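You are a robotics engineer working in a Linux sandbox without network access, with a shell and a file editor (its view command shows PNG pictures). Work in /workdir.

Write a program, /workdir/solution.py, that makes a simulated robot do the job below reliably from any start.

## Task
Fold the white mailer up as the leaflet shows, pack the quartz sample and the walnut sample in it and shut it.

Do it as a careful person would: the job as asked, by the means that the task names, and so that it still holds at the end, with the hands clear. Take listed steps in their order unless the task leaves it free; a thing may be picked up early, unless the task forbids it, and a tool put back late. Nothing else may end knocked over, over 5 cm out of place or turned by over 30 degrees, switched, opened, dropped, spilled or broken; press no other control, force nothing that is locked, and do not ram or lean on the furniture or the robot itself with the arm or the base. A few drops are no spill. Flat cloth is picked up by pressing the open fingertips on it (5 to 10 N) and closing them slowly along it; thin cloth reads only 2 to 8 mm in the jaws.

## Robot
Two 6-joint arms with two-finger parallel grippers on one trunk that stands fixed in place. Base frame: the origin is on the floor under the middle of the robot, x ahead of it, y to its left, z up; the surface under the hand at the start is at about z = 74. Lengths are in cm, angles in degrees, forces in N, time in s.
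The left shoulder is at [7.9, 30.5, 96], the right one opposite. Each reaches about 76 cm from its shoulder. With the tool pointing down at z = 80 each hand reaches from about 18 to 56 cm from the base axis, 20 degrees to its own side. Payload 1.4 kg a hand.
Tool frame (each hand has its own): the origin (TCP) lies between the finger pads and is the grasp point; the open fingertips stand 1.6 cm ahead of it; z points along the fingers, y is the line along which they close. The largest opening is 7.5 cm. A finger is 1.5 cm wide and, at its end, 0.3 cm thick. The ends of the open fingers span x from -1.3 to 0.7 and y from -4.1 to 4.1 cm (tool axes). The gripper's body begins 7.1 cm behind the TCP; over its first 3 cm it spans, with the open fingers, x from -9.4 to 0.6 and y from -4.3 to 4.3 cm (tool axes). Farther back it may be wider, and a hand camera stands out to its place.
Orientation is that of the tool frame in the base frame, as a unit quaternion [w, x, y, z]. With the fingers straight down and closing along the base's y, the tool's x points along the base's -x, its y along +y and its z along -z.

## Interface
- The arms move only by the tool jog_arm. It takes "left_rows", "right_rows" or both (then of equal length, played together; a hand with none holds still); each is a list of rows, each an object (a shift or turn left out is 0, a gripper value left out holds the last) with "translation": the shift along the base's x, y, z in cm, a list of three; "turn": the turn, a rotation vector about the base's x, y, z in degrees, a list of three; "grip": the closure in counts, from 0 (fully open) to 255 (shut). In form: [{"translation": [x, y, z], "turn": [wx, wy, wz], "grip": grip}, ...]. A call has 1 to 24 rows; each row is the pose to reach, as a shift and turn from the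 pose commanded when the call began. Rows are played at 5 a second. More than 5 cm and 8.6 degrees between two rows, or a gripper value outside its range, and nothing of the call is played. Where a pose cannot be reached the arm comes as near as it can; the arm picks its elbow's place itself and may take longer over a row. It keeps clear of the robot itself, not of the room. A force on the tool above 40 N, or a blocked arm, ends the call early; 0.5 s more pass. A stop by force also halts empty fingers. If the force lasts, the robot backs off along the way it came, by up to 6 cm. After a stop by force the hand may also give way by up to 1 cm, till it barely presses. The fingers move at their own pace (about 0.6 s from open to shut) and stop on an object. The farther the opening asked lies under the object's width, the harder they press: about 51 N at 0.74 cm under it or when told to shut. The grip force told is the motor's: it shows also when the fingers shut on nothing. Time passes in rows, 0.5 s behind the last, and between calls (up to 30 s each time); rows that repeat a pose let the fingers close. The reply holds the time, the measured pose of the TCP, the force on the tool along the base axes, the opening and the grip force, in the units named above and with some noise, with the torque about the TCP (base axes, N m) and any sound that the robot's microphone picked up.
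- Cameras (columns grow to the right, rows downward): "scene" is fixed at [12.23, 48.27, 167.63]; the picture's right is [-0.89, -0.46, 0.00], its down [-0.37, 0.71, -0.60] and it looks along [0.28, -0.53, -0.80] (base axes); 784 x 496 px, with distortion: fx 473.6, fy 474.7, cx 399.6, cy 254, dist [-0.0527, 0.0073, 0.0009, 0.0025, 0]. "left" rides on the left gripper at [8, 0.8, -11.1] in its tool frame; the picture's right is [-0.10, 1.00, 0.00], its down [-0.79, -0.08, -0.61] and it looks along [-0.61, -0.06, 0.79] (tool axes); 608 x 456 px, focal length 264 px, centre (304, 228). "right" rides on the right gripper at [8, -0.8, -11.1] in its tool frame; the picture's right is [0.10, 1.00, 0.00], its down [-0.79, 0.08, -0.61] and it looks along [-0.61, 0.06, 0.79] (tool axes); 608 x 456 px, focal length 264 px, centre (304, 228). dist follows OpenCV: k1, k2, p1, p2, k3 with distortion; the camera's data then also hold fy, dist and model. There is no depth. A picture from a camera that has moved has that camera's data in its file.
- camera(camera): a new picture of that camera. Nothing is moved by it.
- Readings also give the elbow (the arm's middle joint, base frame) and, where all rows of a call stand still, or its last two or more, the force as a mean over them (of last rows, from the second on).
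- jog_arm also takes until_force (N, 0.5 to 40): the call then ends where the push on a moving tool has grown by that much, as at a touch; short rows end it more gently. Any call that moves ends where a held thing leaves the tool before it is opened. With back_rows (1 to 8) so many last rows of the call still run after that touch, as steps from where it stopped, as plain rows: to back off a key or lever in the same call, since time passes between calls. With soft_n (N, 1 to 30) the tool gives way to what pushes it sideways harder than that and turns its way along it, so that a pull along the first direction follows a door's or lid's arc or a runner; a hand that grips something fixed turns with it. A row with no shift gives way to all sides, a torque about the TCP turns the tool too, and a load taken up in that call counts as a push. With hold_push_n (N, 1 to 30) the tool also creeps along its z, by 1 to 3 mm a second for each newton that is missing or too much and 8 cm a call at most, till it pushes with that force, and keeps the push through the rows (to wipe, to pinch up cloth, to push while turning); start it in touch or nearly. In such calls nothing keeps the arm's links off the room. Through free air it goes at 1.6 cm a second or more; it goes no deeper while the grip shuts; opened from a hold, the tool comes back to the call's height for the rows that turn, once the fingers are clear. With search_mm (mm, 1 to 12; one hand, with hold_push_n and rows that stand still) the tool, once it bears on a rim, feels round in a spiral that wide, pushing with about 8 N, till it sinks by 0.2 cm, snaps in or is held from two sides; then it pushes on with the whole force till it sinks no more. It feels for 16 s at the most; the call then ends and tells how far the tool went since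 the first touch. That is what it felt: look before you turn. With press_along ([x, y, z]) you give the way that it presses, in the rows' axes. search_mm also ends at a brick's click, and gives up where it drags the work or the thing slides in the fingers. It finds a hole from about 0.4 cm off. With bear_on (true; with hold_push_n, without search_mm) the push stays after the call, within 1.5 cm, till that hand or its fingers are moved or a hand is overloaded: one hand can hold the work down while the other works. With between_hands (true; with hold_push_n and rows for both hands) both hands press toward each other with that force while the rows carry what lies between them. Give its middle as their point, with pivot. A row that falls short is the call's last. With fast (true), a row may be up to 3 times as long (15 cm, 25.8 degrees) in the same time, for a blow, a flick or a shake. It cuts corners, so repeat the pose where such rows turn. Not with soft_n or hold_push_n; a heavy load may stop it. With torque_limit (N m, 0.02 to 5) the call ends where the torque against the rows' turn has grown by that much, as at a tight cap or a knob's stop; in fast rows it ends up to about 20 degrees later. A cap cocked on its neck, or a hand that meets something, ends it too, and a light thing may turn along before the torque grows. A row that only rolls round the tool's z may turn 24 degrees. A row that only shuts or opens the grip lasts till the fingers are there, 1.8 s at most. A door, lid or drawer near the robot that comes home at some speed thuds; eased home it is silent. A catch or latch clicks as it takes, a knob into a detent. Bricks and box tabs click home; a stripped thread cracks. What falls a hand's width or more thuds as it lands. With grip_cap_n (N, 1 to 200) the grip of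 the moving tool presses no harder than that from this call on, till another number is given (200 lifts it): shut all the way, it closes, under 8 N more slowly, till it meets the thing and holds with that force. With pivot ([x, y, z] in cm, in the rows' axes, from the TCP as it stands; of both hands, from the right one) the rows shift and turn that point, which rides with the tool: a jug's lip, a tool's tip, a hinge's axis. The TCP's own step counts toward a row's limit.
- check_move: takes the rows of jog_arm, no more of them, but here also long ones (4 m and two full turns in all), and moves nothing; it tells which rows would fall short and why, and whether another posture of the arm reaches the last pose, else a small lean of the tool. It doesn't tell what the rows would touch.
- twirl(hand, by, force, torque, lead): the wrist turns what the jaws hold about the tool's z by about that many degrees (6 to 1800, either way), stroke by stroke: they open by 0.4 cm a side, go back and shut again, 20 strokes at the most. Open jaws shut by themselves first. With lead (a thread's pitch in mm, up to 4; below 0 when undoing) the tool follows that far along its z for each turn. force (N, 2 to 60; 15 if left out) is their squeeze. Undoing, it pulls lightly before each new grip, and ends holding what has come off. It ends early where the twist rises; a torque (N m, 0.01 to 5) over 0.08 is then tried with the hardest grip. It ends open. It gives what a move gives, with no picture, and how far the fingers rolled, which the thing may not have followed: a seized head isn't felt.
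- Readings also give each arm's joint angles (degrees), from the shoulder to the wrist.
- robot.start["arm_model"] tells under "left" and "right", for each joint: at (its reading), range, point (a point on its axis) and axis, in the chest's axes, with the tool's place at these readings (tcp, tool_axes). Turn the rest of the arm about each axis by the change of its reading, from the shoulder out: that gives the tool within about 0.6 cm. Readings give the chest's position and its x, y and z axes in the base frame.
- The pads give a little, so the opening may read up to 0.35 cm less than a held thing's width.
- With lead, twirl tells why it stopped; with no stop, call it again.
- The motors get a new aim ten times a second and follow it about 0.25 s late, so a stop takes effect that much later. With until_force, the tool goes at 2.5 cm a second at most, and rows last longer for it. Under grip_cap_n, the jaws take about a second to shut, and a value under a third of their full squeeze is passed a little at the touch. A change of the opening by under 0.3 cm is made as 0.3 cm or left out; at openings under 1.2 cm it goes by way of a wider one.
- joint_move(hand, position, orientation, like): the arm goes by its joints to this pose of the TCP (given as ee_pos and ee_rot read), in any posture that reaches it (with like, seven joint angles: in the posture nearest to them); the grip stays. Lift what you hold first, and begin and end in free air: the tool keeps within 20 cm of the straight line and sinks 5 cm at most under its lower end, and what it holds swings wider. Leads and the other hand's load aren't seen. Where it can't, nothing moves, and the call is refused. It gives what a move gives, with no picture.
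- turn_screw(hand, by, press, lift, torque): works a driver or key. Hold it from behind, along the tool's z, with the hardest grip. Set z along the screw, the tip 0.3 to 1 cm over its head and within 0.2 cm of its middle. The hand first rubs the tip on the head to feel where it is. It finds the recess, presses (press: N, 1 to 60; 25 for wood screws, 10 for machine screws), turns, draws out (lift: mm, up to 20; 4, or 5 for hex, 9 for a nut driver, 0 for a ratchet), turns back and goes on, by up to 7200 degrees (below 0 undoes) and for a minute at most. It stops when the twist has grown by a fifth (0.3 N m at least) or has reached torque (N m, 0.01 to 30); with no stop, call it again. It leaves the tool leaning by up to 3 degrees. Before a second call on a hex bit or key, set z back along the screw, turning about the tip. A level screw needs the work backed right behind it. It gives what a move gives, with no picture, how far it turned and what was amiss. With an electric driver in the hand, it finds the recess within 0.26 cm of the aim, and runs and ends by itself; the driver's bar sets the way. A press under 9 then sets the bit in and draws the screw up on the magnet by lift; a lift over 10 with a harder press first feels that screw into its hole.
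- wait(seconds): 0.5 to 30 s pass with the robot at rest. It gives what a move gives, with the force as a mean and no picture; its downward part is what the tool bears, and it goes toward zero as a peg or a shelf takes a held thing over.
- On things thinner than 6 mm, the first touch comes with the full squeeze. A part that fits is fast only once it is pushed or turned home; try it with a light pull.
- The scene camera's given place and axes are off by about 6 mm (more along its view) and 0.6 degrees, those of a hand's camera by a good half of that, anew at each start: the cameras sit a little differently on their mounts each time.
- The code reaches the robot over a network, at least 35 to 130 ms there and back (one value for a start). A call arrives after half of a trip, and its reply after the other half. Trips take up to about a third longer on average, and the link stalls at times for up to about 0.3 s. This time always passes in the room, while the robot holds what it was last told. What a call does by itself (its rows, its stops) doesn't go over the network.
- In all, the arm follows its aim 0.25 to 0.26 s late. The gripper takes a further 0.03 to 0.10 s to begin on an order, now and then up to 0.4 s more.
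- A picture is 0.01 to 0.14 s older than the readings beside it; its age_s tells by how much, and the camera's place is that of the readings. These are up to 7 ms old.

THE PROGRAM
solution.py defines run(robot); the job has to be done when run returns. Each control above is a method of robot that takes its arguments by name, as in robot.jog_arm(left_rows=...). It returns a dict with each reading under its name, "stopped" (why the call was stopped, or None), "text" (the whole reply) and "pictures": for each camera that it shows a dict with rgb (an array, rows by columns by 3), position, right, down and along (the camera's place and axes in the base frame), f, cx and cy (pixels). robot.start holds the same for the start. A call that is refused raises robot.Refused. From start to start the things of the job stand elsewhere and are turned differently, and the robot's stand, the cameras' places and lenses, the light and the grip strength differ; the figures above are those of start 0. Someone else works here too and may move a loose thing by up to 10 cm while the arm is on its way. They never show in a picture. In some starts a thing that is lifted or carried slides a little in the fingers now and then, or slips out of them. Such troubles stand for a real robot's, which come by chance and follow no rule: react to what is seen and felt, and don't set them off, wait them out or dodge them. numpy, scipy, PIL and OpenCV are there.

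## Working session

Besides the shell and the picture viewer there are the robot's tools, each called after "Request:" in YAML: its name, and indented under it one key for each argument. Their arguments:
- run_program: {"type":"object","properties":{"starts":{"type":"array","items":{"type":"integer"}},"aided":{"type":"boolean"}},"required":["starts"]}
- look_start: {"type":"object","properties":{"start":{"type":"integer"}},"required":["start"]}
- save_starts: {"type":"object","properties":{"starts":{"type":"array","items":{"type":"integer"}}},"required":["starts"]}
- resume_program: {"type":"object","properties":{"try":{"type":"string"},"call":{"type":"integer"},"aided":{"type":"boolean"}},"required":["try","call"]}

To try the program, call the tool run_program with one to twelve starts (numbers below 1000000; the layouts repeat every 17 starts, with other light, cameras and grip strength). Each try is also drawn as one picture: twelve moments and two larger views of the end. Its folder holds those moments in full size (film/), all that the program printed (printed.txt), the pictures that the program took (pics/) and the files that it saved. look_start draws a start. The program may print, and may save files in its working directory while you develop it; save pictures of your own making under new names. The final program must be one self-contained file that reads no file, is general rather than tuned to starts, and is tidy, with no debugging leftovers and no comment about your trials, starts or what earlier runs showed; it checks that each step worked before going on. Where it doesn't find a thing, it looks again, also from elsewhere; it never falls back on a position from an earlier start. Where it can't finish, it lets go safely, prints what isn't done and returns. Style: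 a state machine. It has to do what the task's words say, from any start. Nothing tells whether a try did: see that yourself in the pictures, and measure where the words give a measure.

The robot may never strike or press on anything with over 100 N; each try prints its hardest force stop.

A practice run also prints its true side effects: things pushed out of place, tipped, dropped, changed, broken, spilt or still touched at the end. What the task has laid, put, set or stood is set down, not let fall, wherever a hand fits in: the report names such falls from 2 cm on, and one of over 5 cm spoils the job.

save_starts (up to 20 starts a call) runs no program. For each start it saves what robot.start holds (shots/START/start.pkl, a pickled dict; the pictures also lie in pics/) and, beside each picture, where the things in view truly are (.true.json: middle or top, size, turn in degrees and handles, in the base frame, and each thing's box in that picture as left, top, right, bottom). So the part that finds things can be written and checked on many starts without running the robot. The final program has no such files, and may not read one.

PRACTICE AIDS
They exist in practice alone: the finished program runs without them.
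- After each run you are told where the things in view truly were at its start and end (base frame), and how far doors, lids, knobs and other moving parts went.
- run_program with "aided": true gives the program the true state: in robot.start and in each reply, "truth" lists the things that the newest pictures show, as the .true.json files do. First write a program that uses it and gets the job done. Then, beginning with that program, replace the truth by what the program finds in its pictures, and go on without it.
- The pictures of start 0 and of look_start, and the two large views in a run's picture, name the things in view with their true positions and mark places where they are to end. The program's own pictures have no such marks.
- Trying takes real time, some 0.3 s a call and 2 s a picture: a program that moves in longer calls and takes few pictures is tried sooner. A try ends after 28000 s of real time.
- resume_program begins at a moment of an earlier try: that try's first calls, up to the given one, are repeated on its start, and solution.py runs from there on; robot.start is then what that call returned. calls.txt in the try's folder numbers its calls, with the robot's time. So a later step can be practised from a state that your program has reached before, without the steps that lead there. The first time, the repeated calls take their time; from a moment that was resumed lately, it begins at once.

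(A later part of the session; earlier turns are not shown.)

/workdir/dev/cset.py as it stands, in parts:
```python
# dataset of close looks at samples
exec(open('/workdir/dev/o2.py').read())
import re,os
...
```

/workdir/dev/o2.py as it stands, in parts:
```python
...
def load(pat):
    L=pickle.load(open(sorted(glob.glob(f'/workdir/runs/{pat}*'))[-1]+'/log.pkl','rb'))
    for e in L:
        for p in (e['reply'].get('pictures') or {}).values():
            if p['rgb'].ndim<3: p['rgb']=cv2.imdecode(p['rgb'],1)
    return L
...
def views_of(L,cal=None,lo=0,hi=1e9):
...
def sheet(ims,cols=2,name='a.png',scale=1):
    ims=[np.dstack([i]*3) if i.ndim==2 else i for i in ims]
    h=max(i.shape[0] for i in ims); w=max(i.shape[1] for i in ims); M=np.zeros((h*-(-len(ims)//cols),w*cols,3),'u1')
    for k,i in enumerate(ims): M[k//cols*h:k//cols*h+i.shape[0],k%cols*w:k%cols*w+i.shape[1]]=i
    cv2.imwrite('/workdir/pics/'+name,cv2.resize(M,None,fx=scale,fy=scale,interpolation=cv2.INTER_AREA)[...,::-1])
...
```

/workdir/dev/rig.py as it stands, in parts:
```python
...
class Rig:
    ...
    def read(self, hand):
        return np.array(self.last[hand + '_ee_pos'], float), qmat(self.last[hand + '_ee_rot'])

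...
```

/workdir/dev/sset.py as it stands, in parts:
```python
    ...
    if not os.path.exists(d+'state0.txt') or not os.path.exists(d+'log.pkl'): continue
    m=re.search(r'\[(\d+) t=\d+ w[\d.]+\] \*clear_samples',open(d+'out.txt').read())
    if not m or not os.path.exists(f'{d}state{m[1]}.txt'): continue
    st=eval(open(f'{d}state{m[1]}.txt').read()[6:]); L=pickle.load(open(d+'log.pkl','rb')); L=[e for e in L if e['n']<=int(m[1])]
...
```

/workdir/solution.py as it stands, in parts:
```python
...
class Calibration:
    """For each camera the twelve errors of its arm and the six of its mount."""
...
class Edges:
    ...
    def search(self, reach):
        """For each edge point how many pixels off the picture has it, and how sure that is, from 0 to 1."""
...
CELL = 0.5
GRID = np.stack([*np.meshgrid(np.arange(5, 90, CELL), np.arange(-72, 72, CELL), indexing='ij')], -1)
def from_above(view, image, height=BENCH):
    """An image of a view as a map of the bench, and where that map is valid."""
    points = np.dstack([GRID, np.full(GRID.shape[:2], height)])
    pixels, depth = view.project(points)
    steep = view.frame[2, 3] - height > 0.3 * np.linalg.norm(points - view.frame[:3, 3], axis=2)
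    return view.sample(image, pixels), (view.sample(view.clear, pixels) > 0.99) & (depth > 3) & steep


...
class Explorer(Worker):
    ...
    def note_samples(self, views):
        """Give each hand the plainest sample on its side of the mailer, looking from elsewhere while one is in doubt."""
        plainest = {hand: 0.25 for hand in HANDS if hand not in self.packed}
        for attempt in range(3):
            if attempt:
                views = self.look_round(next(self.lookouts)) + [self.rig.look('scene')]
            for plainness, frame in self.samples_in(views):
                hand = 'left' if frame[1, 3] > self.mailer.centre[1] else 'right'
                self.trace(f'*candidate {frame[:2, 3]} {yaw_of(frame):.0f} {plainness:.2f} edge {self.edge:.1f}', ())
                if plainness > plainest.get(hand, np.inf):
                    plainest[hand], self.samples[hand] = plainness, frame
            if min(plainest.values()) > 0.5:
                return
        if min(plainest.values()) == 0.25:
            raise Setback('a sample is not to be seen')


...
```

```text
truly, at the end (base frame, cm): white mailer middle [49.9, -3.8, 74.1], turned 6.0 degrees; quartz sample middle [49.8, 50.0, 74.9], turned 0.0 degrees; white mailer inside top [49.9, -3.4, 74.3], turned 6.0 degrees; walnut sample middle [32.5, -49.8, 74.9], turned 180.0 degrees; white mailer tuck flap middle [47.1, 21.8, 74.1], turned to -0.0 degrees (shut 90.0, open 0.0); white mailer right lid wing middle [58.9, 14.8, 74.1], turned to 0.0 degrees (shut 90.0, open 0.0); white mailer lid middle [48.0, 13.6, 74.1], turned to -0.0 degrees (shut 90.0, open 0.0); white mailer left front ear middle [39.0, -13.7, 74.1], turned to -0.0 degrees (shut 90.0, open 0.0); mailer leaflet middle [73.4, -46.9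, 87.3], turned -79.0 degrees; white mailer left lid wing middle [37.0, 12.4, 74.1], turned to 0.0 degrees (shut 90.0, open 0.0); white mailer front wall middle [50.9, -12.5, 74.1], turned to 0.0 degrees (shut 90.0, open 0.0); white mailer left inner wall middle [30.1, -6.0, 74.1], turned to 0.0 degrees (shut 90.0, open 0.0)
truly, parts that move: white mailer left lid wing turns from 90 (shut) to 0 (open) degrees: 0 at the start, 0 to 0 on the way, 0 at the end; white mailer left back ear turns from 90 (shut) to 0 (open) degrees: 0 at the start, 0 to 0 on the way, 0 at the end; white mailer left inner wall turns from 90 (shut) to 0 (open) degrees: 0 at the start, 0 to 0 on the way, 0 at the end; white mailer left wall top turns from 90 (shut) to 0 (open) degrees: 0 at the start, 0 to 0 on the way, 0 at the end; white mailer left outer wall turns from 90 (shut) to 0 (open) degrees: -0 at the start, -0 to -0 on the way, -0 at the end; white mailer lid turns from 90 (shut) to 0 (open) degrees: -0 at the start, -0 to -0 on the way, -0 at the end; white mailer back wall turns from 90 (shut) to 0 (open) degrees: -0 at the start, -0 to -0 on the way, -0 at the end; white mailer tuck flap turns from 90 (shut) to 0 (open) degrees: -0 at the start, -0 to -0 on the way, -0 at the end

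start 221: the program ran to its end; ended at 139 s after 76 calls; force stops 0; side effects: none; picture: runs/067_start221/film.png
truly, at the start (base frame, cm): white mailer middle [48.6, -21.3, 74.1], turned -39.0 degrees; quartz sample middle [49.8, 19.7, 74.9], turned -124.0 degrees; white mailer inside top [48.8, -21.0, 74.3], turned -39.0 degrees; walnut sample middle [32.3, -52.7, 74.9], turned -122.0 degrees; white mailer left front ear middle [33.8, -20.5, 74.1], turned to -0.0 degrees (shut 90.0, open 0.0); white mailer front wall middle [43.0, -28.1, 74.1], turned to 0.0 degrees (shut 90.0, open 0.0); white mailer left outer wall middle [38.5, -13.1, 74.1], turned to -0.0 degrees (shut 90.0, open 0.0); white mailer left wall top middle [35.8, -10.9, 74.1], turned to 0.0 degrees (shut 90.0, open 0.0); white mailer left inner wall middle [33.1, -8.8, 74.1], turned to 0.0 degrees (shut 90.0, open 0.0); white mailer left back ear middle [44.7, -7.0, 74.1], turned to 0.0 degrees (shut 90.0, open 0.0); white mailer right front ear middle [52.4, -35.6, 74.1], turned to -0.0 degrees (shut 90.0, open 0.0); white mailer back wall middle [54.1, -14.5, 74.1], turned to -0.0 degrees (shut 90.0, open 0.0); white mailer right outer wall middle [58.7, -29.5, 74.1], turned to -0.0 degrees (shut 90.0, open 0.0); white mailer right wall top middle [61.4, -31.7, 74.1], turned to 0.0 degrees (shut 90.0, open 0.0); white mailer left lid wing middle [51.0, -0.8, 74.1], turned to 0.0 degrees (shut 90.0, open 0.0); white mailer right back ear middle [63.3, -22.2, 74.1], turned to 0.0 degrees (shut 90.0, open 0.0)
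truly, at the end (base frame, cm): white mailer middle [48.6, -21.3, 74.1], turned -39.0 degrees; quartz sample middle [50.1, 50.0, 74.9], turned -180.0 degrees; white mailer inside top [48.8, -21.0, 74.3], turned -39.0 degrees; walnut sample middle [32.3, -52.7, 74.9], turned -122.0 degrees; white mailer front wall middle [43.0, -28.1, 74.1], turned to 0.0 degrees (shut 90.0, open 0.0); white mailer left front ear middle [33.8, -20.5, 74.1], turned to -0.0 degrees (shut 90.0, open 0.0); white mailer right front ear middle [52.4, -35.6, 74.1], turned to -0.0 degrees (shut 90.0, open 0.0); white mailer left outer wall middle [38.5, -13.1, 74.1], turned to -0.0 degrees (shut 90.0, open 0.0); white mailer left wall top middle [35.8, -10.9, 74.1], turned to 0.0 degrees (shut 90.0, open 0.0); white mailer right outer wall middle [58.7, -29.5, 74.1], turned to -0.0 degrees (shut 90.0, open 0.0); white mailer left inner wall middle [33.1, -8.8, 74.1], turned to 0.0 degrees (shut 90.0, open 0.0); white mailer right wall top middle [61.4, -31.7, 74.1], turned to 0.0 degrees (shut 90.0, open 0.0); white mailer right inner wall middle [64.0, -33.9, 74.1], turned to 0.0 degrees (shut 90.0, open 0.0); white mailer back wall middle [54.1, -14.5, 74.1], turned to -0.0 degrees (shut 90.0, open 0.0)
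truly, parts that move: white mailer left front ear turns from 90 (shut) to 0 (open) degrees: -0 at the start, -0 to -0 on the way, -0 at the end; white mailer front wall turns from 90 (shut) to 0 (open) degrees: 0 at the start, 0 to 0 on the way, 0 at the end; white mailer left outer wall turns from 90 (shut) to 0 (open) degrees: -0 at the start, -0 to -0 on the way, -0 at the end; white mailer left wall top turns from 90 (shut) to 0 (open) degrees: 0 at the start, 0 to 0 on the way, 0 at the end; white mailer left inner wall turns from 90 (shut) to 0 (open) degrees: 0 at the start, 0 to 0 on the way, 0 at the end; white mailer left back ear turns from 90 (shut) to 0 (open) degrees: 0 at the start, 0 to 0 on the way, 0 at the end; white mailer right front ear turns from 90 (shut) to 0 (open) degrees: -0 at the start, -0 to -0 on the way, -0 at the end; white mailer back wall turns from 90 (shut) to 0 (open) degrees: -0 at the start, -0 to -0 on the way, -0 at the end

start 224: the program ran to its end; ended at 152 s after 79 calls; force stops 0; side effects: none; picture: runs/067_start224/film.png
truly, at the start (base frame, cm): white mailer middle [43.6, -1.7, 74.1], turned -167.0 degrees; quartz sample middle [47.6, 28.5, 74.9], turned 165.0 degrees; white mailer inside top [43.6, -2.1, 74.3], turned -167.0 degrees; walnut sample middle [44.5, -50.4, 74.9], turned -176.0 degrees; white mailer right front ear middle [29.9, 4.0, 74.1], turned to -0.0 degrees (shut 90.0, open 0.0); white mailer right lid wing middle [36.8, -21.2, 74.1], turned to 0.0 degrees (shut 90.0, open 0.0); white mailer right back ear middle [33.8, -12.9, 74.1], turned to 0.0 degrees (shut 90.0, open 0.0); white mailer right wall top middle [27.5, -5.5, 74.1], turned to -0.0 degrees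 (shut 90.0, open 0.0); white mailer right outer wall middle [30.9, -4.7, 74.1], turned to -0.0 degrees (shut 90.0, open 0.0); white mailer right inner wall middle [24.2, -6.2, 74.1], turned to -0.0 degrees (shut 90.0, open 0.0); white mailer front wall middle [41.6, 6.8, 74.1], turned to 0.0 degrees (shut 90.0, open 0.0); white mailer lid middle [47.5, -18.7, 74.1], turned to -0.0 degrees (shut 90.0, open 0.0); white mailer tuck flap middle [49.4, -26.8, 74.1], turned to -0.0 degrees (shut 90.0, open 0.0); white mailer back wall middle [45.6, -10.3, 74.1], turned to -0.0 degrees (shut 90.0, open 0.0); white mailer left lid wing middle [58.3, -16.2, 74.1], turned to 0.0 degrees (shut 90.0, open 0.0); white mailer left front ear middle [53.3, 9.5, 74.1], turned to -0.0 degrees (shut 90.0, open 0.0)
truly, at the end (base frame, cm): white mailer middle [43.6, -1.7, 74.1], turned -167.0 degrees; quartz sample middle [49.8, 49.9, 74.9], turned -179.0 degrees; white mailer inside top [43.6, -2.1, 74.3], turned -167.0 degrees; walnut sample middle [44.5, -50.4, 74.9], turned -176.0 degrees; white mailer right lid wing middle [36.8, -21.2, 74.1], turned to 0.0 degrees (shut 90.0, open 0.0); white mailer tuck flap middle [49.4, -26.8, 74.1], turned to -0.0 degrees (shut 90.0, open 0.0); white mailer right back ear middle [33.8, -12.9, 74.1], turned to 0.0 degrees (shut 90.0, open 0.0); white mailer lid middle [47.5, -18.7, 74.1], turned to -0.0 degrees (shut 90.0, open 0.0); white mailer left front ear middle [53.3, 9.5, 74.1], turned to -0.0 degrees (shut 90.0, open 0.0); white mailer back wall middle [45.6, -10.3, 74.1], turned to -0.0 degrees (shut 90.0, open 0.0); white mailer front wall middle [41.6, 6.8, 74.1], turned to 0.0 degrees (shut 90.0, open 0.0)
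truly, parts that move: white mailer right front ear turns from 90 (shut) to 0 (open) degrees: -0 at the start, -0 to -0 on the way, -0 at the end; white mailer right lid wing turns from 90 (shut) to 0 (open) degrees: 0 at the start, 0 to 0 on the way, 0 at the end; white mailer right back ear turns from 90 (shut) to 0 (open) degrees: 0 at the start, 0 to 0 on the way, 0 at the end; white mailer right wall top turns from 90 (shut) to 0 (open) degrees: -0 at the start, -0 to -0 on the way, -0 at the end; white mailer right outer wall turns from 90 (shut) to 0 (open) degrees: -0 at the start, -0 to -0 on the way, -0 at the end; white mailer right inner wall turns from 90 (shut) to 0 (open) degrees: -0 at the start, -0 to -0 on the way, -0 at the end; white mailer front wall turns from 90 (shut) to 0 (open) degrees: 0 at the start, 0 to 0 on the way, 0 at the end; white mailer lid turns from 90 (shut) to 0 (open) degrees: -0 at the start, -0 to -0 on the way, -0 at the end

start 225: the program ran to its end; ended at 175 s after 89 calls; force stops 0; side effects: none; picture: runs/067_start225/film.png
truly, at the start (base frame, cm): white mailer middle [48.4, -5.3, 74.1], turned 31.0 degrees; quartz sample middle [44.7, 41.6, 74.9], turned -149.0 degrees; white mailer inside top [48.2, -4.9, 74.3], turned 31.0 degrees; walnut sample middle [47.5, -38.9, 74.9], turned -168.0 degrees; white mailer left wall top middle [34.3, -13.8, 74.1], turned to -0.0 degrees (shut 90.0, open 0.0); white mailer left outer wall middle [37.3, -12.0, 74.1], turned to -0.0 degrees (shut 90.0, open 0.0); white mailer left inner wall middle [31.4, -15.6, 74.1], turned to -0.0 degrees (shut 90.0, open 0.0); white mailer left front ear middle [42.7, -18.9, 74.1], turned to -0.0 degrees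 (shut 90.0, open 0.0); white mailer left back ear middle [33.7, -4.1, 74.1], turned to 0.0 degrees (shut 90.0, open 0.0); white mailer front wall middle [53.0, -12.8, 74.1], turned to 0.0 degrees (shut 90.0, open 0.0); white mailer back wall middle [43.9, 2.3, 74.1], turned to -0.0 degrees (shut 90.0, open 0.0); white mailer left lid wing middle [29.9, 4.0, 74.1], turned to 0.0 degrees (shut 90.0, open 0.0); white mailer lid middle [39.4, 9.6, 74.1], turned to -0.0 degrees (shut 90.0, open 0.0); white mailer right front ear middle [63.2, -6.5, 74.1], turned to -0.0 degrees (shut 90.0, open 0.0); white mailer right outer wall middle [59.6, 1.5, 74.1], turned to -0.0 degrees (shut 90.0, open 0.0); white mailer right back ear middle [54.2, 8.4, 74.1], turned to 0.0 degrees (shut 90.0, open 0.0)
truly, at the end (base frame, cm): white mailer middle [48.4, -5.3, 74.1], turned 31.0 degrees; quartz sample middle [42.3, 49.8, 74.9], turned 180.0 degrees; white mailer inside top [48.2, -4.9, 74.3], turned 31.0 degrees; walnut sample middle [42.5, -49.9, 74.9], turned 180.0 degrees; white mailer left front ear middle [42.7, -18.9, 74.1], turned to -0.0 degrees (shut 90.0, open 0.0); white mailer tuck flap middle [35.1, 16.7, 74.1], turned to -0.0 degrees (shut 90.0, open 0.0); white mailer right lid wing middle [48.8, 15.4, 74.1], turned to 0.0 degrees (shut 90.0, open 0.0); white mailer left inner wall middle [31.4, -15.6, 74.1], turned to -0.0 degrees (shut 90.0, open 0.0); white mailer left wall top middle [34.3, -13.8, 74.1], turned to -0.0 degrees (shut 90.0, open 0.0); white mailer left outer wall middle [37.3, -12.0, 74.1], turned to -0.0 degrees (shut 90.0, open 0.0); white mailer front wall middle [53.0, -12.8, 74.1], turned to 0.0 degrees (shut 90.0, open 0.0); white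 mailer lid middle [39.4, 9.6, 74.1], turned to -0.0 degrees (shut 90.0, open 0.0); mailer leaflet middle [82.9, -35.3, 87.3], turned -99.0 degrees; white mailer right back ear middle [54.2, 8.4, 74.1], turned to 0.0 degrees (shut 90.0, open 0.0)
truly, parts that move: white mailer left wall top turns from 90 (shut) to 0 (open) degrees: -0 at the start, -0 to -0 on the way, -0 at the end; white mailer left outer wall turns from 90 (shut) to 0 (open) degrees: -0 at the start, -0 to -0 on the way, -0 at the end; white mailer left inner wall turns from 90 (shut) to 0 (open) degrees: -0 at the start, -0 to -0 on the way, -0 at the end; white mailer left front ear turns from 90 (shut) to 0 (open) degrees: -0 at the start, -0 to -0 on the way, -0 at the end; white mailer left back ear turns from 90 (shut) to 0 (open) degrees: 0 at the start, 0 to 0 on the way, 0 at the end; white mailer front wall turns from 90 (shut) to 0 (open) degrees: 0 at the start, 0 to 0 on the way, 0 at the end; white mailer back wall turns from 90 (shut) to 0 (open) degrees: -0 at the start, -0 to -0 on the way, -0 at the end; white mailer left lid wing turns from 90 (shut) to 0 (open) degrees: 0 at the start, 0 to 0 on the way, 0 at the end

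start 228: the program ran to its end; ended at 159 s after 85 calls; force stops 0; side effects: none; picture: runs/067_start228/film.png
truly, at the start (base frame, cm): white mailer middle [42.5, -5.8, 74.1], turned 162.0 degrees; quartz sample middle [38.4, 25.5, 74.9], turned 172.0 degrees; white mailer inside top [42.4, -6.2, 74.3], turned 162.0 degrees; walnut sample middle [49.9, -42.0, 74.9], turned -8.0 degrees; white mailer lid middle [37.0, -22.4, 74.1], turned to -0.0 degrees (shut 90.0, open 0.0); white mailer right lid wing middle [26.5, -18.9, 74.1], turned to 0.0 degrees (shut 90.0, open 0.0); white mailer tuck flap middle [34.4, -30.2, 74.1], turned to -0.0 degrees (shut 90.0, open 0.0); white mailer back wall middle [39.7, -14.2, 74.1], turned to -0.0 degrees (shut 90.0, open 0.0); white mailer right inner wall middle [23.6, 0.5, 74.1], turned to -0.0 degrees (shut 90.0, open 0.0); white mailer right wall top middle [26.9, -0.6, 74.1], turned to -0.0 degrees (shut 90.0, open 0.0); white mailer right back ear middle [28.4, -10.3, 74.1], turned to 0.0 degrees (shut 90.0, open 0.0); white mailer right front ear middle [33.9, 6.2, 74.1], turned to -0.0 degrees (shut 90.0, open 0.0); white mailer right outer wall middle [30.2, -1.7, 74.1], turned to -0.0 degrees (shut 90.0, open 0.0); white mailer left lid wing middle [47.4, -25.9, 74.1], turned to 0.0 degrees (shut 90.0, open 0.0); white mailer left back ear middle [51.1, -17.9, 74.1], turned to 0.0 degrees (shut 90.0, open 0.0); white mailer front wall middle [45.3, 2.5, 74.1], turned to 0.0 degrees (shut 90.0, open 0.0)
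truly, at the end (base frame, cm): white mailer middle [42.5, -5.8, 74.1], turned 162.0 degrees; quartz sample middle [49.9, 50.0, 74.9], turned 180.0 degrees; white mailer inside top [42.4, -6.2, 74.3], turned 162.0 degrees; walnut sample middle [32.3, -50.0, 74.9], turned -1.0 degrees; white mailer tuck flap middle [34.4, -30.2, 74.1], turned to -0.0 degrees (shut 90.0, open 0.0); white mailer lid middle [37.0, -22.4, 74.1], turned to -0.0 degrees (shut 90.0, open 0.0); white mailer left lid wing middle [47.4, -25.9, 74.1], turned to 0.0 degrees (shut 90.0, open 0.0); white mailer right lid wing middle [26.5, -18.9, 74.1], turned to 0.0 degrees (shut 90.0, open 0.0); white mailer back wall middle [39.7, -14.2, 74.1], turned to -0.0 degrees (shut 90.0, open 0.0); white mailer left back ear middle [51.1, -17.9, 74.1], turned to 0.0 degrees (shut 90.0, open 0.0); mailer leaflet middle [72.3, -50.2, 87.3], turned -97.0 degrees; white mailer right back ear middle [28.4, -10.3, 74.1], turned to 0.0 degrees (shut 90.0, open 0.0)
truly, parts that move: white mailer lid turns from 90 (shut) to 0 (open) degrees: -0 at the start, -0 to -0 on the way, -0 at the end; white mailer right lid wing turns from 90 (shut) to 0 (open) degrees: 0 at the start, 0 to 0 on the way, 0 at the end; white mailer tuck flap turns from 90 (shut) to 0 (open) degrees: -0 at the start, -0 to -0 on the way, -0 at the end; white mailer back wall turns from 90 (shut) to 0 (open) degrees: -0 at the start, -0 to -0 on the way, -0 at the end; white mailer right inner wall turns from 90 (shut) to 0 (open) degrees: -0 at the start, -0 to -0 on the way, -0 at the end; white mailer right wall top turns from 90 (shut) to 0 (open) degrees: -0 at the start, -0 to -0 on the way, -0 at the end; white mailer right back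 ear turns from 90 (shut) to 0 (open) degrees: 0 at the start, 0 to 0 on the way, 0 at the end; white mailer right front ear turns from 90 (shut) to 0 (open) degrees: -0 at the start, -0 to -0 on the way, -0 at the end

start 231: the program ran to its end; ended at 146 s after 80 calls; force stops 0; side effects: none; picture: runs/067_start231/film.png
truly, at the start (base frame, cm): white mailer middle [31.3, -10.9, 74.1], turned -129.0 degrees; quartz sample middle [33.0, 28.2, 74.9], turned 170.0 degrees; white mailer inside top [31.7, -11.1, 74.3], turned -129.0 degrees; walnut sample middle [26.2, -50.2, 74.9], turned -145.0 degrees; white mailer right lid wing middle [37.9, -30.5, 74.1], turned to 0.0 degrees (shut 90.0, open 0.0); white mailer right back ear middle [30.5, -25.7, 74.1], turned to 0.0 degrees (shut 90.0, open 0.0); white mailer right wall top middle [20.9, -23.7, 74.1], turned to 0.0 degrees (shut 90.0, open 0.0); white mailer right inner wall middle [18.8, -26.3, 74.1], turned to 0.0 degrees (shut 90.0, open 0.0); white mailer right outer wall middle [23.1, -21.0, 74.1], turned to -0.0 degrees (shut 90.0, open 0.0); white mailer lid middle [44.9, -21.9, 74.1], turned to -0.0 degrees (shut 90.0, open 0.0); white mailer back wall middle [38.2, -16.5, 74.1], turned to -0.0 degrees (shut 90.0, open 0.0); white mailer tuck flap middle [51.3, -27.1, 74.1], turned to -0.0 degrees (shut 90.0, open 0.0); white mailer right front ear middle [17.0, -14.7, 74.1], turned to -0.0 degrees (shut 90.0, open 0.0); white mailer left lid wing middle [51.9, -13.4, 74.1], turned to 0.0 degrees (shut 90.0, open 0.0); white mailer front wall middle [24.5, -5.3, 74.1], turned to 0.0 degrees (shut 90.0, open 0.0); white mailer left back ear middle [45.6, -7.1, 74.1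], turned to 0.0 degrees (shut 90.0, open 0.0)
truly, at the end (base frame, cm): white mailer middle [31.3, -10.9, 74.1], turned -129.0 degrees; quartz sample middle [45.1, 49.7, 74.9], turned -179.0 degrees; white mailer inside top [31.7, -11.1, 74.3], turned -129.0 degrees; walnut sample middle [26.2, -50.2, 74.9], turned -145.0 degrees; white mailer right lid wing middle [37.9, -30.5, 74.1], turned to 0.0 degrees (shut 90.0, open 0.0); white mailer right back ear middle [30.5, -25.7, 74.1], turned to 0.0 degrees (shut 90.0, open 0.0); white mailer right inner wall middle [18.8, -26.3, 74.1], turned to 0.0 degrees (shut 90.0, open 0.0); white mailer right wall top middle [20.9, -23.7, 74.1], turned to 0.0 degrees (shut 90.0, open 0.0); white mailer right outer wall middle [23.1, -21.0, 74.1], turned to -0.0 degrees (shut 90.0, open 0.0); white mailer lid middle [44.9, -21.9, 74.1], turned to -0.0 degrees (shut 90.0, open 0.0); white mailer back wall middle [38.2, -16.5, 74.1], turned to -0.0 degrees (shut 90.0, open 0.0); white mailer tuck flap middle [51.3, -27.1, 74.1], turned to -0.0 degrees (shut 90.0, open 0.0); white mailer front wall middle [24.5, -5.3, 74.1], turned to 0.0 degrees (shut 90.0, open 0.0); mailer leaflet middle [69.3, -50.8, 87.3], turned -103.0 degrees; white mailer left lid wing middle [51.9, -13.4, 74.1], turned to 0.0 degrees (shut 90.0, open 0.0)
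truly, parts that move: white mailer right lid wing turns from 90 (shut) to 0 (open) degrees: 0 at the start, 0 to 0 on the way, 0 at the end; white mailer right back ear turns from 90 (shut) to 0 (open) degrees: 0 at the start, 0 to 0 on the way, 0 at the end; white mailer right wall top turns from 90 (shut) to 0 (open) degrees: 0 at the start, 0 to 0 on the way, 0 at the end; white mailer right inner wall turns from 90 (shut) to 0 (open) degrees: 0 at the start, 0 to 0 on the way, 0 at the end; white mailer right outer wall turns from 90 (shut) to 0 (open) degrees: -0 at the start, -0 to -0 on the way, -0 at the end; white mailer lid turns from 90 (shut) to 0 (open) degrees: -0 at the start, -0 to -0 on the way, -0 at the end; white mailer back wall turns from 90 (shut) to 0 (open) degrees: -0 at the start, -0 to -0 on the way, -0 at the end; white mailer tuck flap turns from 90 (shut) to 0 (open) degrees: -0 at the start, -0 to -0 on the way, -0 at the end
```

```bash
cd /workdir; cp keep/final_v1.py solution.py; for d in runs/067_*; do echo -n "${d:14}: "; grep -o 'candidate.*edge [0-9.]*' $d/out.txt | sed 's/candidate//' | tr '\n' ';'; grep -o 'seen \[.*' $d/out.txt | head -1 | grep -o '(.*'; grep 'SETBACK\|pressed' $d/out.txt | cut -c1-100; done
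cat > dev/clut.py <<'E'
# clutter map over the scene camera's top view, per run
exec(open('/workdir/dev/o2.py').read())
import re
ims=[]
for d in sorted(glob.glob(f'/workdir/runs/{sys.argv[1]}_*/')):
    m=re.search(r'\[(\d+) t=\d+ w[\d.]+\] \*clear_samples',open(d+'out.txt').read()); st=eval(open(f'{d}state{m[1]}.txt').read()[6:])
    L=load(d[14:-1]); V=views_of(L,Calibration(np.array(st['errors'])),hi=int(m[1])); v=V[-1]
    im,ok=from_above(v,v.rgb); im=im.copy(); im[~ok]//=2; c=np.zeros(GRID.shape[:2],bool)
    for k,a,b in st['clutter']: c[k,a:b+1]=True
    im[cv2.morphologyEx(c.astype('u1'),cv2.MORPH_GRADIENT,np.ones((2,2)))>0]=(255,0,0); im[int((st['edge']-5)/CELL)]=(0,255,0)
    im=im[::-1,::-1].copy(); cv2.putText(im,d[23:-1],(4,14),0,.5,(255,0,255),1); ims.append(im)
sheet(ims,4,scale=1.2)
E
python dev/clut.py 067
```

```text
205:  [33.5 -48.5] 156 0.92 edge 18.4; [37.5 21.5] 24 0.86 edge 18.4;(0.92 of 2061)
210:  [36.5 18.5] 132 0.74 edge 23.1; [49.5 -52] 60 0.73 edge 23.1; [60 63] 0 0.16 edge 23.1;(0.97 of 2042)
217:  [42.5 -54] 24 0.93 edge 28.5; [48 6.5] 96 0.75 edge 28.5;(0.95 of 2049)
218:  [31 -42.5] 124 0.92 edge 18.2; [34.5 12] 0 0.74 edge 18.2; [72.5 58] 92 0.38 edge 18.2; [27.5 58] 80 0.27 edge 18.2;(0.93 of 1958)
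219:  [46 -32.5] 100 0.74 edge 23.5; [50.5 36] 28 0.73 edge 23.5;(0.94 of 2107)
220:  [41.5 -31.5] 116 0.82 edge 23.5; [33.5 24.5] 120 0.74 edge 23.5; [52.5 -62.5] 140 0.47 edge 23.5;(0.90 of 2168)
221:  [32 -53] 60 0.93 edge 23.4; [49.5 19.5] 56 0.84 edge 23.4;(0.94 of 2147)
224:  [44.5 -50.5] 0 0.88 edge 23.3; [47.5 28] 168 0.73 edge 23.3;(0.95 of 2085)
225:  [47 -39] 16 0.87 edge 33.4; [45 41] 32 0.71 edge 33.4;(0.93 of 2224)
228:  [38.5 26] 168 0.84 edge 23.4; [49.5 -42.5] 172 0.84 edge 23.4;(0.88 of 2009)
231:  [26 -50.5] 36 0.79 edge 18.4; [33.5 29] 152 0.51 edge 18.4;(0.93 of 1891)
6:  [36.5 18] 140 0.68 edge 23.4; [70 63] 0 0.39 edge 23.4; [50 -51.5] 60 0.62 edge 23.4; [45 63] 0 0.31 edge 23.4; [31.5 63] 8 0.34 edge 23.4;(0.89 of 2072)
```

View /workdir/pics/a.png

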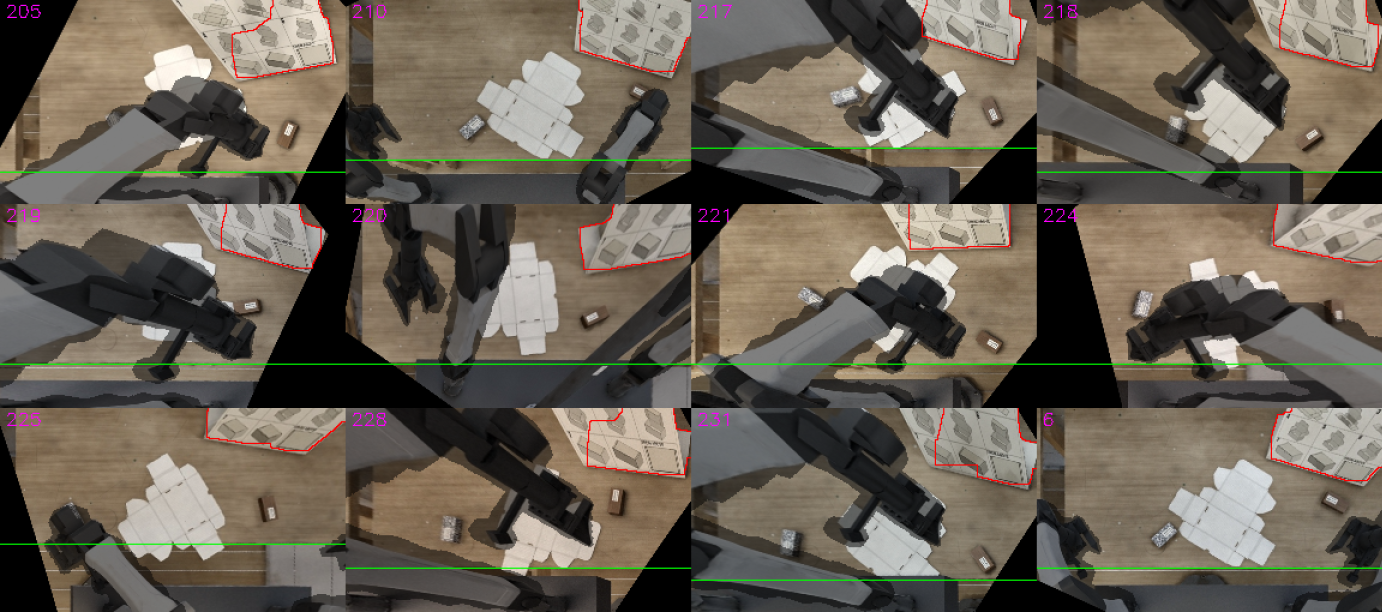

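```bash
cd /workdir; cat src/70_walls.py src/75_sides.py | grep -v 'self.trace('
```

```text
PINCH_X, PINCH_R = 1.5, 3.0
PUSH_X, PUSH_R, FORK = 2.2, 4.8, 5.0
TILT, LOW, SWING = 17, 26, 96
SKEW = turned(-Y, TIP, 11)


class WallFolder(Slider):
    """Raises the back and front walls while a side flap points at the robot and the lid to its right."""

    def crosswise(self):
        """The stance with x away from the robot."""
        return Stance(self.mailer.level(), -1)

    @staticmethod
    def jaws_round_front(mailer, radius):
        """The left jaws' pose round the front wall, so far from its crease."""
        at = Stance(Mailer(mailer.frames()['front']), -1)
        return at.hand((PINCH_X, -FLOOR_Y - radius, -0.6 + (radius - PINCH_R) * 0.15), (0, -68)) @ SKEW

    def tip_blank(self):
        """Press the side flap down as far beyond the bench's edge as the robot allows, so that the blank tips up."""
        at, flat = self.crosswise(), self.mailer
        pivot = at.local((self.edge, flat.centre[1], BENCH))[0]

        def tipped(tilt):
            return Mailer(turned(-Y, np.array([self.edge, 0, BENCH]), tilt) @ flat.frame, {**flat.angles, 'outer+': -7})

        def press(lever, height):
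            tip = (pivot - lever + max(0.0, height - 0.7) * 0.7, 3, height)
            return at.hand(tip, (35, 12) if self.edge < 21 else (20, 24), 90)
        levers = np.linspace(1.3, min(3.7, pivot + 15.7), 12)
        self.go('left', self.jaws_round_front(tipped(TILT), 10), 4.0)
        self.go('right', press(levers[0], 2.5), SHUT)
        count = self.rig.reachable('right', [press(lever, height) for lever in levers for height in (0.7, -1.2)])
        lever = levers[max(0, count // 2 - 2)]
        self.confirm()
        self.holding.add('right')
        self.rig.move({'right': [press(lever, 0.7)]}, step=0.7)
        depth = lever * math.tan(math.radians(TILT))
        for _ in range(6):
            self.rig.move({'right': [press(lever, -depth)]}, step=0.7, rest=2)
            self.observe(self.look(), guesses=[tipped(tilt) for tilt in range(4, 31, 4)])
            tilt = math.degrees(math.acos(min(1.0, self.mailer.frame[2, 2])))
            if 12.5 < tilt < 25:
                return [press(lever - 0.2, 0.7), press(lever - 0.2, 4)]
            depth = min(2.5, depth + (TILT - tilt) * lever * 0.018)
        raise Setback('the blank does not tip')

    def take_front(self):
        """Take the front wall by its faces."""
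        at, flat, way_off = self.crosswise(), self.mailer, []
        if flat.angles['front'] < LOW:
            way_off = self.tip_blank()
        else:
            self.go('left', self.jaws_round_front(flat, 9), 3.0)
        self.rig.move({'left': [self.jaws_round_front(self.mailer, 9)]}, step=1)
        self.move({'left': [self.jaws_round_front(self.mailer, PINCH_R)]}, step=1)
        self.move({}, {'left': SHUT}, rest=3)
        if self.rig.opening('left') < 0.1:
            raise Setback('the jaws have missed the front wall')
        self.holding.add('left')
        if way_off:
            self.move({'right': way_off}, step=1.5)
            self.holding.discard('right')
        c, s = cos_sin(LOW)
        low = at.hand((PINCH_X, -FLOOR_Y - PINCH_R * c, 0.3 + PINCH_R * s), (0, LOW - 90)) @ SKEW
        self.move({'left': [low]}, step=1, turn=4)
        self.see_held(flat)

    def see_held(self, place):
        """Observe the blank while its front wall is held low: the stiff crease may lift the floor a little."""
        self.mailer = place.folded({'front': LOW})
        self.overlook('right', place.centre)
        lifted = place.moved(turned(X, PANELS['back'].crease, -5))
        self.observe(self.look(), {'front': (), 'back': ()},
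                     [self.mailer, lifted.folded({'front': LOW - 5, 'back': place.angles['back'] + 5})])

    def start_back(self):
        """Slide the blank clear of the robot and start the back wall's crease."""
        place = Mailer.lying(max(41.5, self.edge + 8.5), 12, 182)
        self.move({'left': [self.grip_on('left')(place, LOW)]}, step=1.5, turn=4, rest=1)
        self.see_held(place)
        for _ in range(3):
            if self.mailer.angles['back'] < 40:
                self.swing_floor()
        if self.mailer.angles['back'] < 40:
            raise Setback('the back wall has not taken its crease')

    def swing_floor(self):
        """Pin the back wall to the bench and swing the floor up about their crease."""
        grip, place, at = self.grip_on('left'), self.mailer.level().folded({'back': 0}), self.crosswise()

        def swung(angle):
            return grip(place.moved(turned(X, PANELS['back'].crease, -angle)), max(3, LOW - angle))

        def pin(height):
            return at.hand((PINCH_X, FLOOR_Y + 1.8, height), (0, 45))
        top = next((a for a in range(SWING, 80, -3) if joint_margin(self.rig.arm('left').joints(swung(a))) > 5), 80)
        self.go('right', pin(2.5 + self.mailer.angles['back'] / 20), SHUT)
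        self.move({'right': [pin(-1.0)]}, step=0.8, rest=1)
        self.move({'left': [swung(angle) for angle in np.linspace(0, top, 22)]})
        self.rig.wait(6)
        self.move({'left': [swung(angle) for angle in np.linspace(top, 50, 8)]})
        self.move({'right': [pin(0.5), pin(1.5), withdrawn(pin(2), 22)]})
        self.move({'left': [swung(angle) for angle in np.linspace(50, 0, 10)]})
        self.mailer = place.folded({'back': 48, 'front': LOW})
        self.observe(self.look(), {'back': (0, 20, 30, 40, 56), 'front': ()}, [self.mailer])

    def push_pose(self, wall, angle, depth, opening=SHUT):
        """A fingertip behind a wall that stands at this angle; toward the end it bears down by depth."""
        at, way = self.crosswise(), PANELS[wall].outward[1]
        y, z = behind(angle, PUSH_R, np.interp(angle, (50, 145), (0.2 if opening else 0.35, -0.35)))
        tip = (PUSH_X, way * (FLOOR_Y + y), z - depth * np.interp(angle, (130, 145), (0, 1)))
        lean = np.interp(angle, (45, 100, 120, 145), (40, 40, 50, 35) if opening else (76, 70, 58, 38))
        return by_finger(at.hand(tip, (0, way * lean)), opening, at.axes[:, 1] * way)

    def crease_wall(self, wall, push, depth):
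        """Push a wall over, a little farther each time, till it springs back to just short of upright."""
        for _ in range(5):
            if self.mailer.angles[wall] > 85:
                return
            push(depth)
            self.mailer = self.mailer.folded({wall: 84})
            self.survey({'front': (), 'back': (), wall: (20, 35, 50, 62, 74, 92)})
            if self.mailer.angles[wall] < 50:
                break
            depth += min(1.0, (87.5 - self.mailer.angles[wall]) * 0.15)
        raise Setback(f'the {wall} wall will not stay up')

    def push_back(self, depth):
        """Push the back wall over; the front wall's crease, bent meanwhile, keeps the floor down."""
        grip, place = self.grip_on('left'), self.mailer.level().moved(pose(-0.3 * Z))
        angles = np.linspace(self.mailer.angles['back'] - 4, 145, 20)
        self.go('right', withdrawn(self.push_pose('back', angles[0], 0), 2), SHUT)
        self.move({'right': [self.push_pose('back', angle, depth) for angle in angles],
                   'left': [grip(place, np.interp(angle, (90, 125), (60, LOW))) for angle in angles]})
        self.rig.wait(7)
        self.move({'right': [self.push_pose('back', angle, depth) for angle in np.linspace(145, 70, 12)]})
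        self.mailer = self.mailer.level().folded({'front': LOW})

    def raise_back(self):
        self.crease_wall('back', self.push_back, 1.4)

    def start_front(self):
        """Turn the front wall up in the jaws, and let go of it."""
        grip, place = self.grip_on('left'), self.mailer.level().moved(pose(-0.2 * Z))
        self.park('right')
        self.move({'left': [grip(place, angle) for angle in np.linspace(LOW, 107, 18)]})
        self.rig.wait(6)
        self.move({'left': [grip(place, angle) for angle in np.linspace(107, 62, 8)]})
        self.let_go('left')
        self.mailer = self.mailer.folded({'front': 60})
        self.survey({'front': (0, 20, 40, 52), 'back': ()})
        if self.mailer.angles['front'] < 35:
            raise Setback('the front wall has not taken its crease')

    def push_front(self, depth):
        """Bring the front wall upright in the jaws, open them and push on, against a finger behind the box."""
        at, rest = self.crosswise(), self.mailer.angles['front']

        def pinch(angle):
            y, z = behind(angle, PUSH_R, 0)
            return at.hand((PUSH_X, -FLOOR_Y - y, z), (0, angle - 90))

        def foot(angle):
            return at.hand((PUSH_X, FLOOR_Y + np.interp(angle, (100, 135), (0.1, -0.5)), 1.0), (0, 58))

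        def sweep(angles):
            self.move({'left': [self.push_pose('front', angle, depth, FORK) for angle in angles],
                       'right': [foot(angle) for angle in angles]})
        self.go('right', withdrawn(foot(0), 2), SHUT)
        self.go('left', withdrawn(pinch(rest), 4), 3.0)
        self.confirm()
        self.move({'left': [pinch(rest)], 'right': [withdrawn(foot(0), 0.4)]}, step=1)
        self.move({}, {'left': SHUT}, rest=3)
        self.move({'left': [raised(pinch(angle), -0.2) for angle in np.linspace(rest, 100, 8)], 'right': [foot(0)]})
        widths = np.linspace(0.5, FORK, 6)
        self.move({'left': [by_finger(pinch(100), width, -at.axes[:, 1]) for width in widths]}, {'left': widths})
        self.move({'left': [self.push_pose('front', 100, 0, FORK)]}, turn=4)
        sweep(np.linspace(100, 145, 12))
        self.rig.wait(7)
        sweep(np.linspace(145, 70, 12))
        self.move({hand: [withdrawn(self.rig.target[hand], 5)] for hand in HANDS})

    def raise_front(self):
        self.slide_box(Mailer.lying(max(41.5, self.edge + 8.5), 10.5, 182))
        self.crease_wall('front', self.push_front, 1.0)


WORKER = {1: 'right', -1: 'left'}
HOLD_X, EAR_R = -2.8, 4.3
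ROLL_X, ROLL_LEAN = 20.5, 28


def side_creases(side):
    return tuple(name + SIDES[side] for name in ('outer', 'rim', 'inner'))


class SideFolder(Slider):
    """Makes the side walls while the front wall faces the robot: one hand holds that wall, the other folds."""

    def face_front(self, y):
        self.slide_box(Mailer.lying(max(37.0, self.edge + 7), y, -90))

    def hold(self, side):
        """Hold the box down by its front wall, leaning away from one side; the hand's pose for a lift of that side."""
        hand, place = WORKER[-side], self.mailer
        grip = self.pinch_wall(hand, self.wall_grasp(side, HOLD_X, -35, 180))
        self.held_at, self.held_place = carry(grip(place, 88), TIP), place

        def holder(tilt):
            tilted = place.moved(turned(-side * Y, -side * FLOOR_X * X, tilt))
            return raised(grip(tilted, 88), -depth * max(0.0, 1 - tilt / 3))
        depth = self.bear_down(hand, grip(place, 88), 15)
        self.holder = holder

    def held_box(self, hand):
        """The box where the hand that holds it has taken it."""
        shift = carry(self.rig.tool(hand), TIP) - self.held_at
        return Mailer(moved(self.held_place.frame, shift * (1, 1, 0)), self.mailer.angles)

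    def unhold(self, side):
        hand = WORKER[-side]
        self.move({hand: [moved(self.rig.target[hand], -self.rig.strain(hand))]}, step=0.5)
        self.let_go(hand)

    def fold_ear(self, side, wall):
        """Push an ear round from the side, the back one from under the lid's wing."""
        at, hand, way = Stance(self.mailer, side), WORKER[side], PANELS[wall].outward[1]
        lean, height, swing, end = {'back': (58, 2.6, (-8, -42), 146), 'front': (45, 3.3, (-10, 8), 138)}[wall]
        crease_y = FLOOR_Y + behind(self.mailer.angles[wall], height, 0)[0]

        def push(angle):
            (c, s), gap = cos_sin(angle), np.interp(angle, (0, 150), (0.7, -0.3))
            back = at.axes @ heading(np.interp(angle, (20, 150), swing))
            back = back * cos_sin(lean)[1] + Z * cos_sin(lean)[0]
            axes = axes_from(-back, -Z if wall == 'front' else np.cross(back, Z) * side)
            tip = (EAR_X + EAR_R * c + gap * s, way * (crease_y - EAR_R * s + gap * c), height)
            return pose(at.point(tip) - axes @ TIP, axes)
        name = f'{wall} ear{SIDES[side]}'
        start = self.mailer.angles[name] - 30
        self.go(hand, push(start), SHUT)
        self.move({hand: [push(angle) for angle in np.linspace(start, end, 34)]})
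        self.rig.wait(6)
        self.move({hand: [push(angle) for angle in np.linspace(end, 70, 10)] + [withdrawn(push(70), 3)]})
        self.mailer = self.mailer.folded({name: 85})

    def fold_ears(self):
        for hand in HANDS:
            self.park(hand)
        for side, tag in SIDES.items():
            for _ in range(4):
                walls = [wall for wall in ('back', 'front') if self.mailer.angles[f'{wall} ear{tag}'] < 72]
                if not walls:
                    break
                self.face_front(4)
                self.hold(side)
                for wall in walls:
                    self.fold_ear(side, wall)
                self.unhold(side)
                self.survey({'front': (), 'back': (), **{f'{wall} ear{tag}': (0, 45, 65) for wall in walls}})
            else:
                raise Setback('an ear will not stay in')

    def stand_back_wall(self, side):
        """Nudge the back wall upright from behind, so that its ears lie low enough for the rims."""
        at, hand = Stance(self.mailer, side), WORKER[side]

        def push(angle):
            y, z = behind(angle, 5.0, 0.15)
            return at.hand((8.0, FLOOR_Y + y, z), (45, lean), -90) @ pose(-0.6 * X)
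        for lean in (12, 8, 4):
            if joint_margin(self.rig.arm(hand).joints(push(60))) > 6:
                break
        self.go(hand, push(60), SHUT)
        self.move({hand: [push(angle) for angle in np.linspace(60, 91, 10)]}, rest=3)
        self.move({hand: [push(angle) for angle in np.linspace(91, 65, 8)]})
        self.mailer = self.mailer.folded({'back': 87})

    def roll_side(self, side):
        """Get under the side flap, raise it and roll its inner wall over the ears."""
        at, hand, mate = Stance(self.mailer, side), WORKER[side], WORKER[-side]

        def contact(outer, bend, gap=0.2):
            frames = Mailer(pose(Z * CARD / 2), {'outer+': outer, 'rim+': bend / 2, 'inner+': bend / 2}).frames()
            return carry(frames['inner+'], (np.interp(bend, (110, 150), (ROLL_X, 21.9)), 0, -gap))

        def jaws(upper, lean, opening):
            """The pose with the upper fingertip at a point."""
            (c, s), (forward, back) = cos_sin(lean), cos_sin(ROLL_LEAN)
            axes = axes_from(at.axes @ (-s * forward, back, -c * forward), at.axes @ (-s * back, -forward, -c * back))
            return pose(at.point(upper + opening / 2 * np.array([c, 0, -s])) - axes @ TIP, axes)

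        def straddle(bend):
            """Jaws with one fingertip on the inner wall and one on the outer."""
            upper = contact(90, bend, 0.4)
            x, _, z = np.array([FLOOR_X + CARD / 2, 0, np.interp(bend, (56, 90, 155), (4.9, 4.4, 1.3))]) - upper
            lean = max(0.0, math.degrees(math.atan2(-z, x)))
            push = np.interp(bend, (56, 120, 160), (0.3, 0.7, 0.3))
            return moved(jaws(upper, lean, math.hypot(x, z)), -push * at.axes[:, 0]), math.hypot(x, z)

        def play(steps, **options):
            self.move({hand: [tool for tool, _ in steps]}, {hand: [width for _, width in steps]}, **options)
        under = np.array([ROLL_X + 0.3, 0, 1.3])
        self.go(hand, jaws(under + 5 * X, 60, 0), SHUT)
        self.move({mate: [self.holder(tilt) for tilt in range(0, 12)]}, rest=1)
        self.move({hand: [jaws(under, 60, 0)]}, step=1)
        self.move({mate: [self.holder(tilt) for tilt in range(11, -1, -1)],
                   hand: [jaws(under + (contact(20, 12) - under) * share, 60, 0) for share in np.linspace(0, 1, 12)]})
        at = Stance(self.held_box(mate), side)
        outers = np.linspace(20, 84, 22)
        play([(jaws(contact(outer, outer * 0.62), np.interp(outer, (60, 84), (60, 48)), width), width)
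              for outer, width in zip(outers, np.interp(outers, (35, 55), (0, 5.6)))] + [straddle(56)], rest=1)
        self.rig.wait(3)
        play([straddle(bend) for bend in np.linspace(56, 120, 20)])
        play([straddle(bend) for bend in np.linspace(120, 160, 20)])
        self.mailer = self.held_box(mate).folded(dict.fromkeys(side_creases(side), 90))

    def lock_side(self, side):
        """Pinch the double wall till its tabs stand over their slots, drag them in, and seat the rim."""
        rig, at, hand = self.rig, Stance(self.mailer, side), WORKER[side]

        def jaws(x, z):
            return at.hand((x, 0, z), (0, -ROLL_LEAN), -90)
        self.move({hand: [jaws(x, 1.25) for x in (8.9, 9.2, 9.5)]}, {hand: [2.0, 1.0, SHUT]}, rest=3)
        middle = at.local(carry(rig.tool(hand), TIP))[0]
        for _ in range(6):
            self.move({hand: [jaws(middle, 1.3), jaws(middle, 2.0)]}, {hand: 1.6}, rest=1)
            self.move({}, {hand: SHUT}, rest=8, grip_cap_n=16)
            for height in (1.2, 0.8, 0.4):
                going = rig.move({hand: [jaws(middle, height)]}, step=0.2, rest=1)
                if not going or rig.heard.count('click') > 1:
                    break
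            middle, _, height = at.local(carry(rig.tool(hand), TIP))
            self.move({hand: [jaws(middle, height)]}, rest=2, grip_cap_n=200)
            if 'click' in rig.heard and rig.opening(hand) < 1.2:
                break
        self.move({hand: [rig.target[hand], jaws(middle, WALL + 1.6)]}, {hand: 2.5}, step=1.5)
        self.move({hand: [jaws(middle - 0.15, WALL + 1.6)]}, {hand: SHUT}, rest=2)
        self.bear_down(hand, jaws(middle - 0.15, WALL + 0.4), 20)
        rig.wait(2)
        self.move({hand: [jaws(middle, WALL + 4)]})

    def make_sides(self):
        for side in (-1, 1):
            outer = 'outer' + SIDES[side]
            standing = self.mailer.angles[outer] > 80
            if standing and side in self.locked:
                continue
            self.locked.discard(side)
            self.face_front(4)
            self.hold(side)
            if standing:
                jaws = [Stance(self.mailer, side).hand((9.3, 0, z), (0, -ROLL_LEAN), -90) for z in (WALL + 3, 1.5)]
                self.go(WORKER[side], jaws[0], 4.0)
                self.move({WORKER[side]: jaws}, step=1)
            else:
                if not self.locked:
                    self.stand_back_wall(side)
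                self.rig.heard.clear()
                self.roll_side(side)
            self.lock_side(side)
            self.unhold(side)
            self.survey({'front': (), 'back': (), side_creases(side): (55,)})
            if self.mailer.angles[outer] < 80:
                raise Setback('a side wall has sprung open')
            if not standing and 'click' not in self.rig.heard:
                raise Setback('the tabs have not clicked home')
            self.locked.add(side)
            self.mailer = self.mailer.folded(dict.fromkeys(side_creases(side), 90))
```

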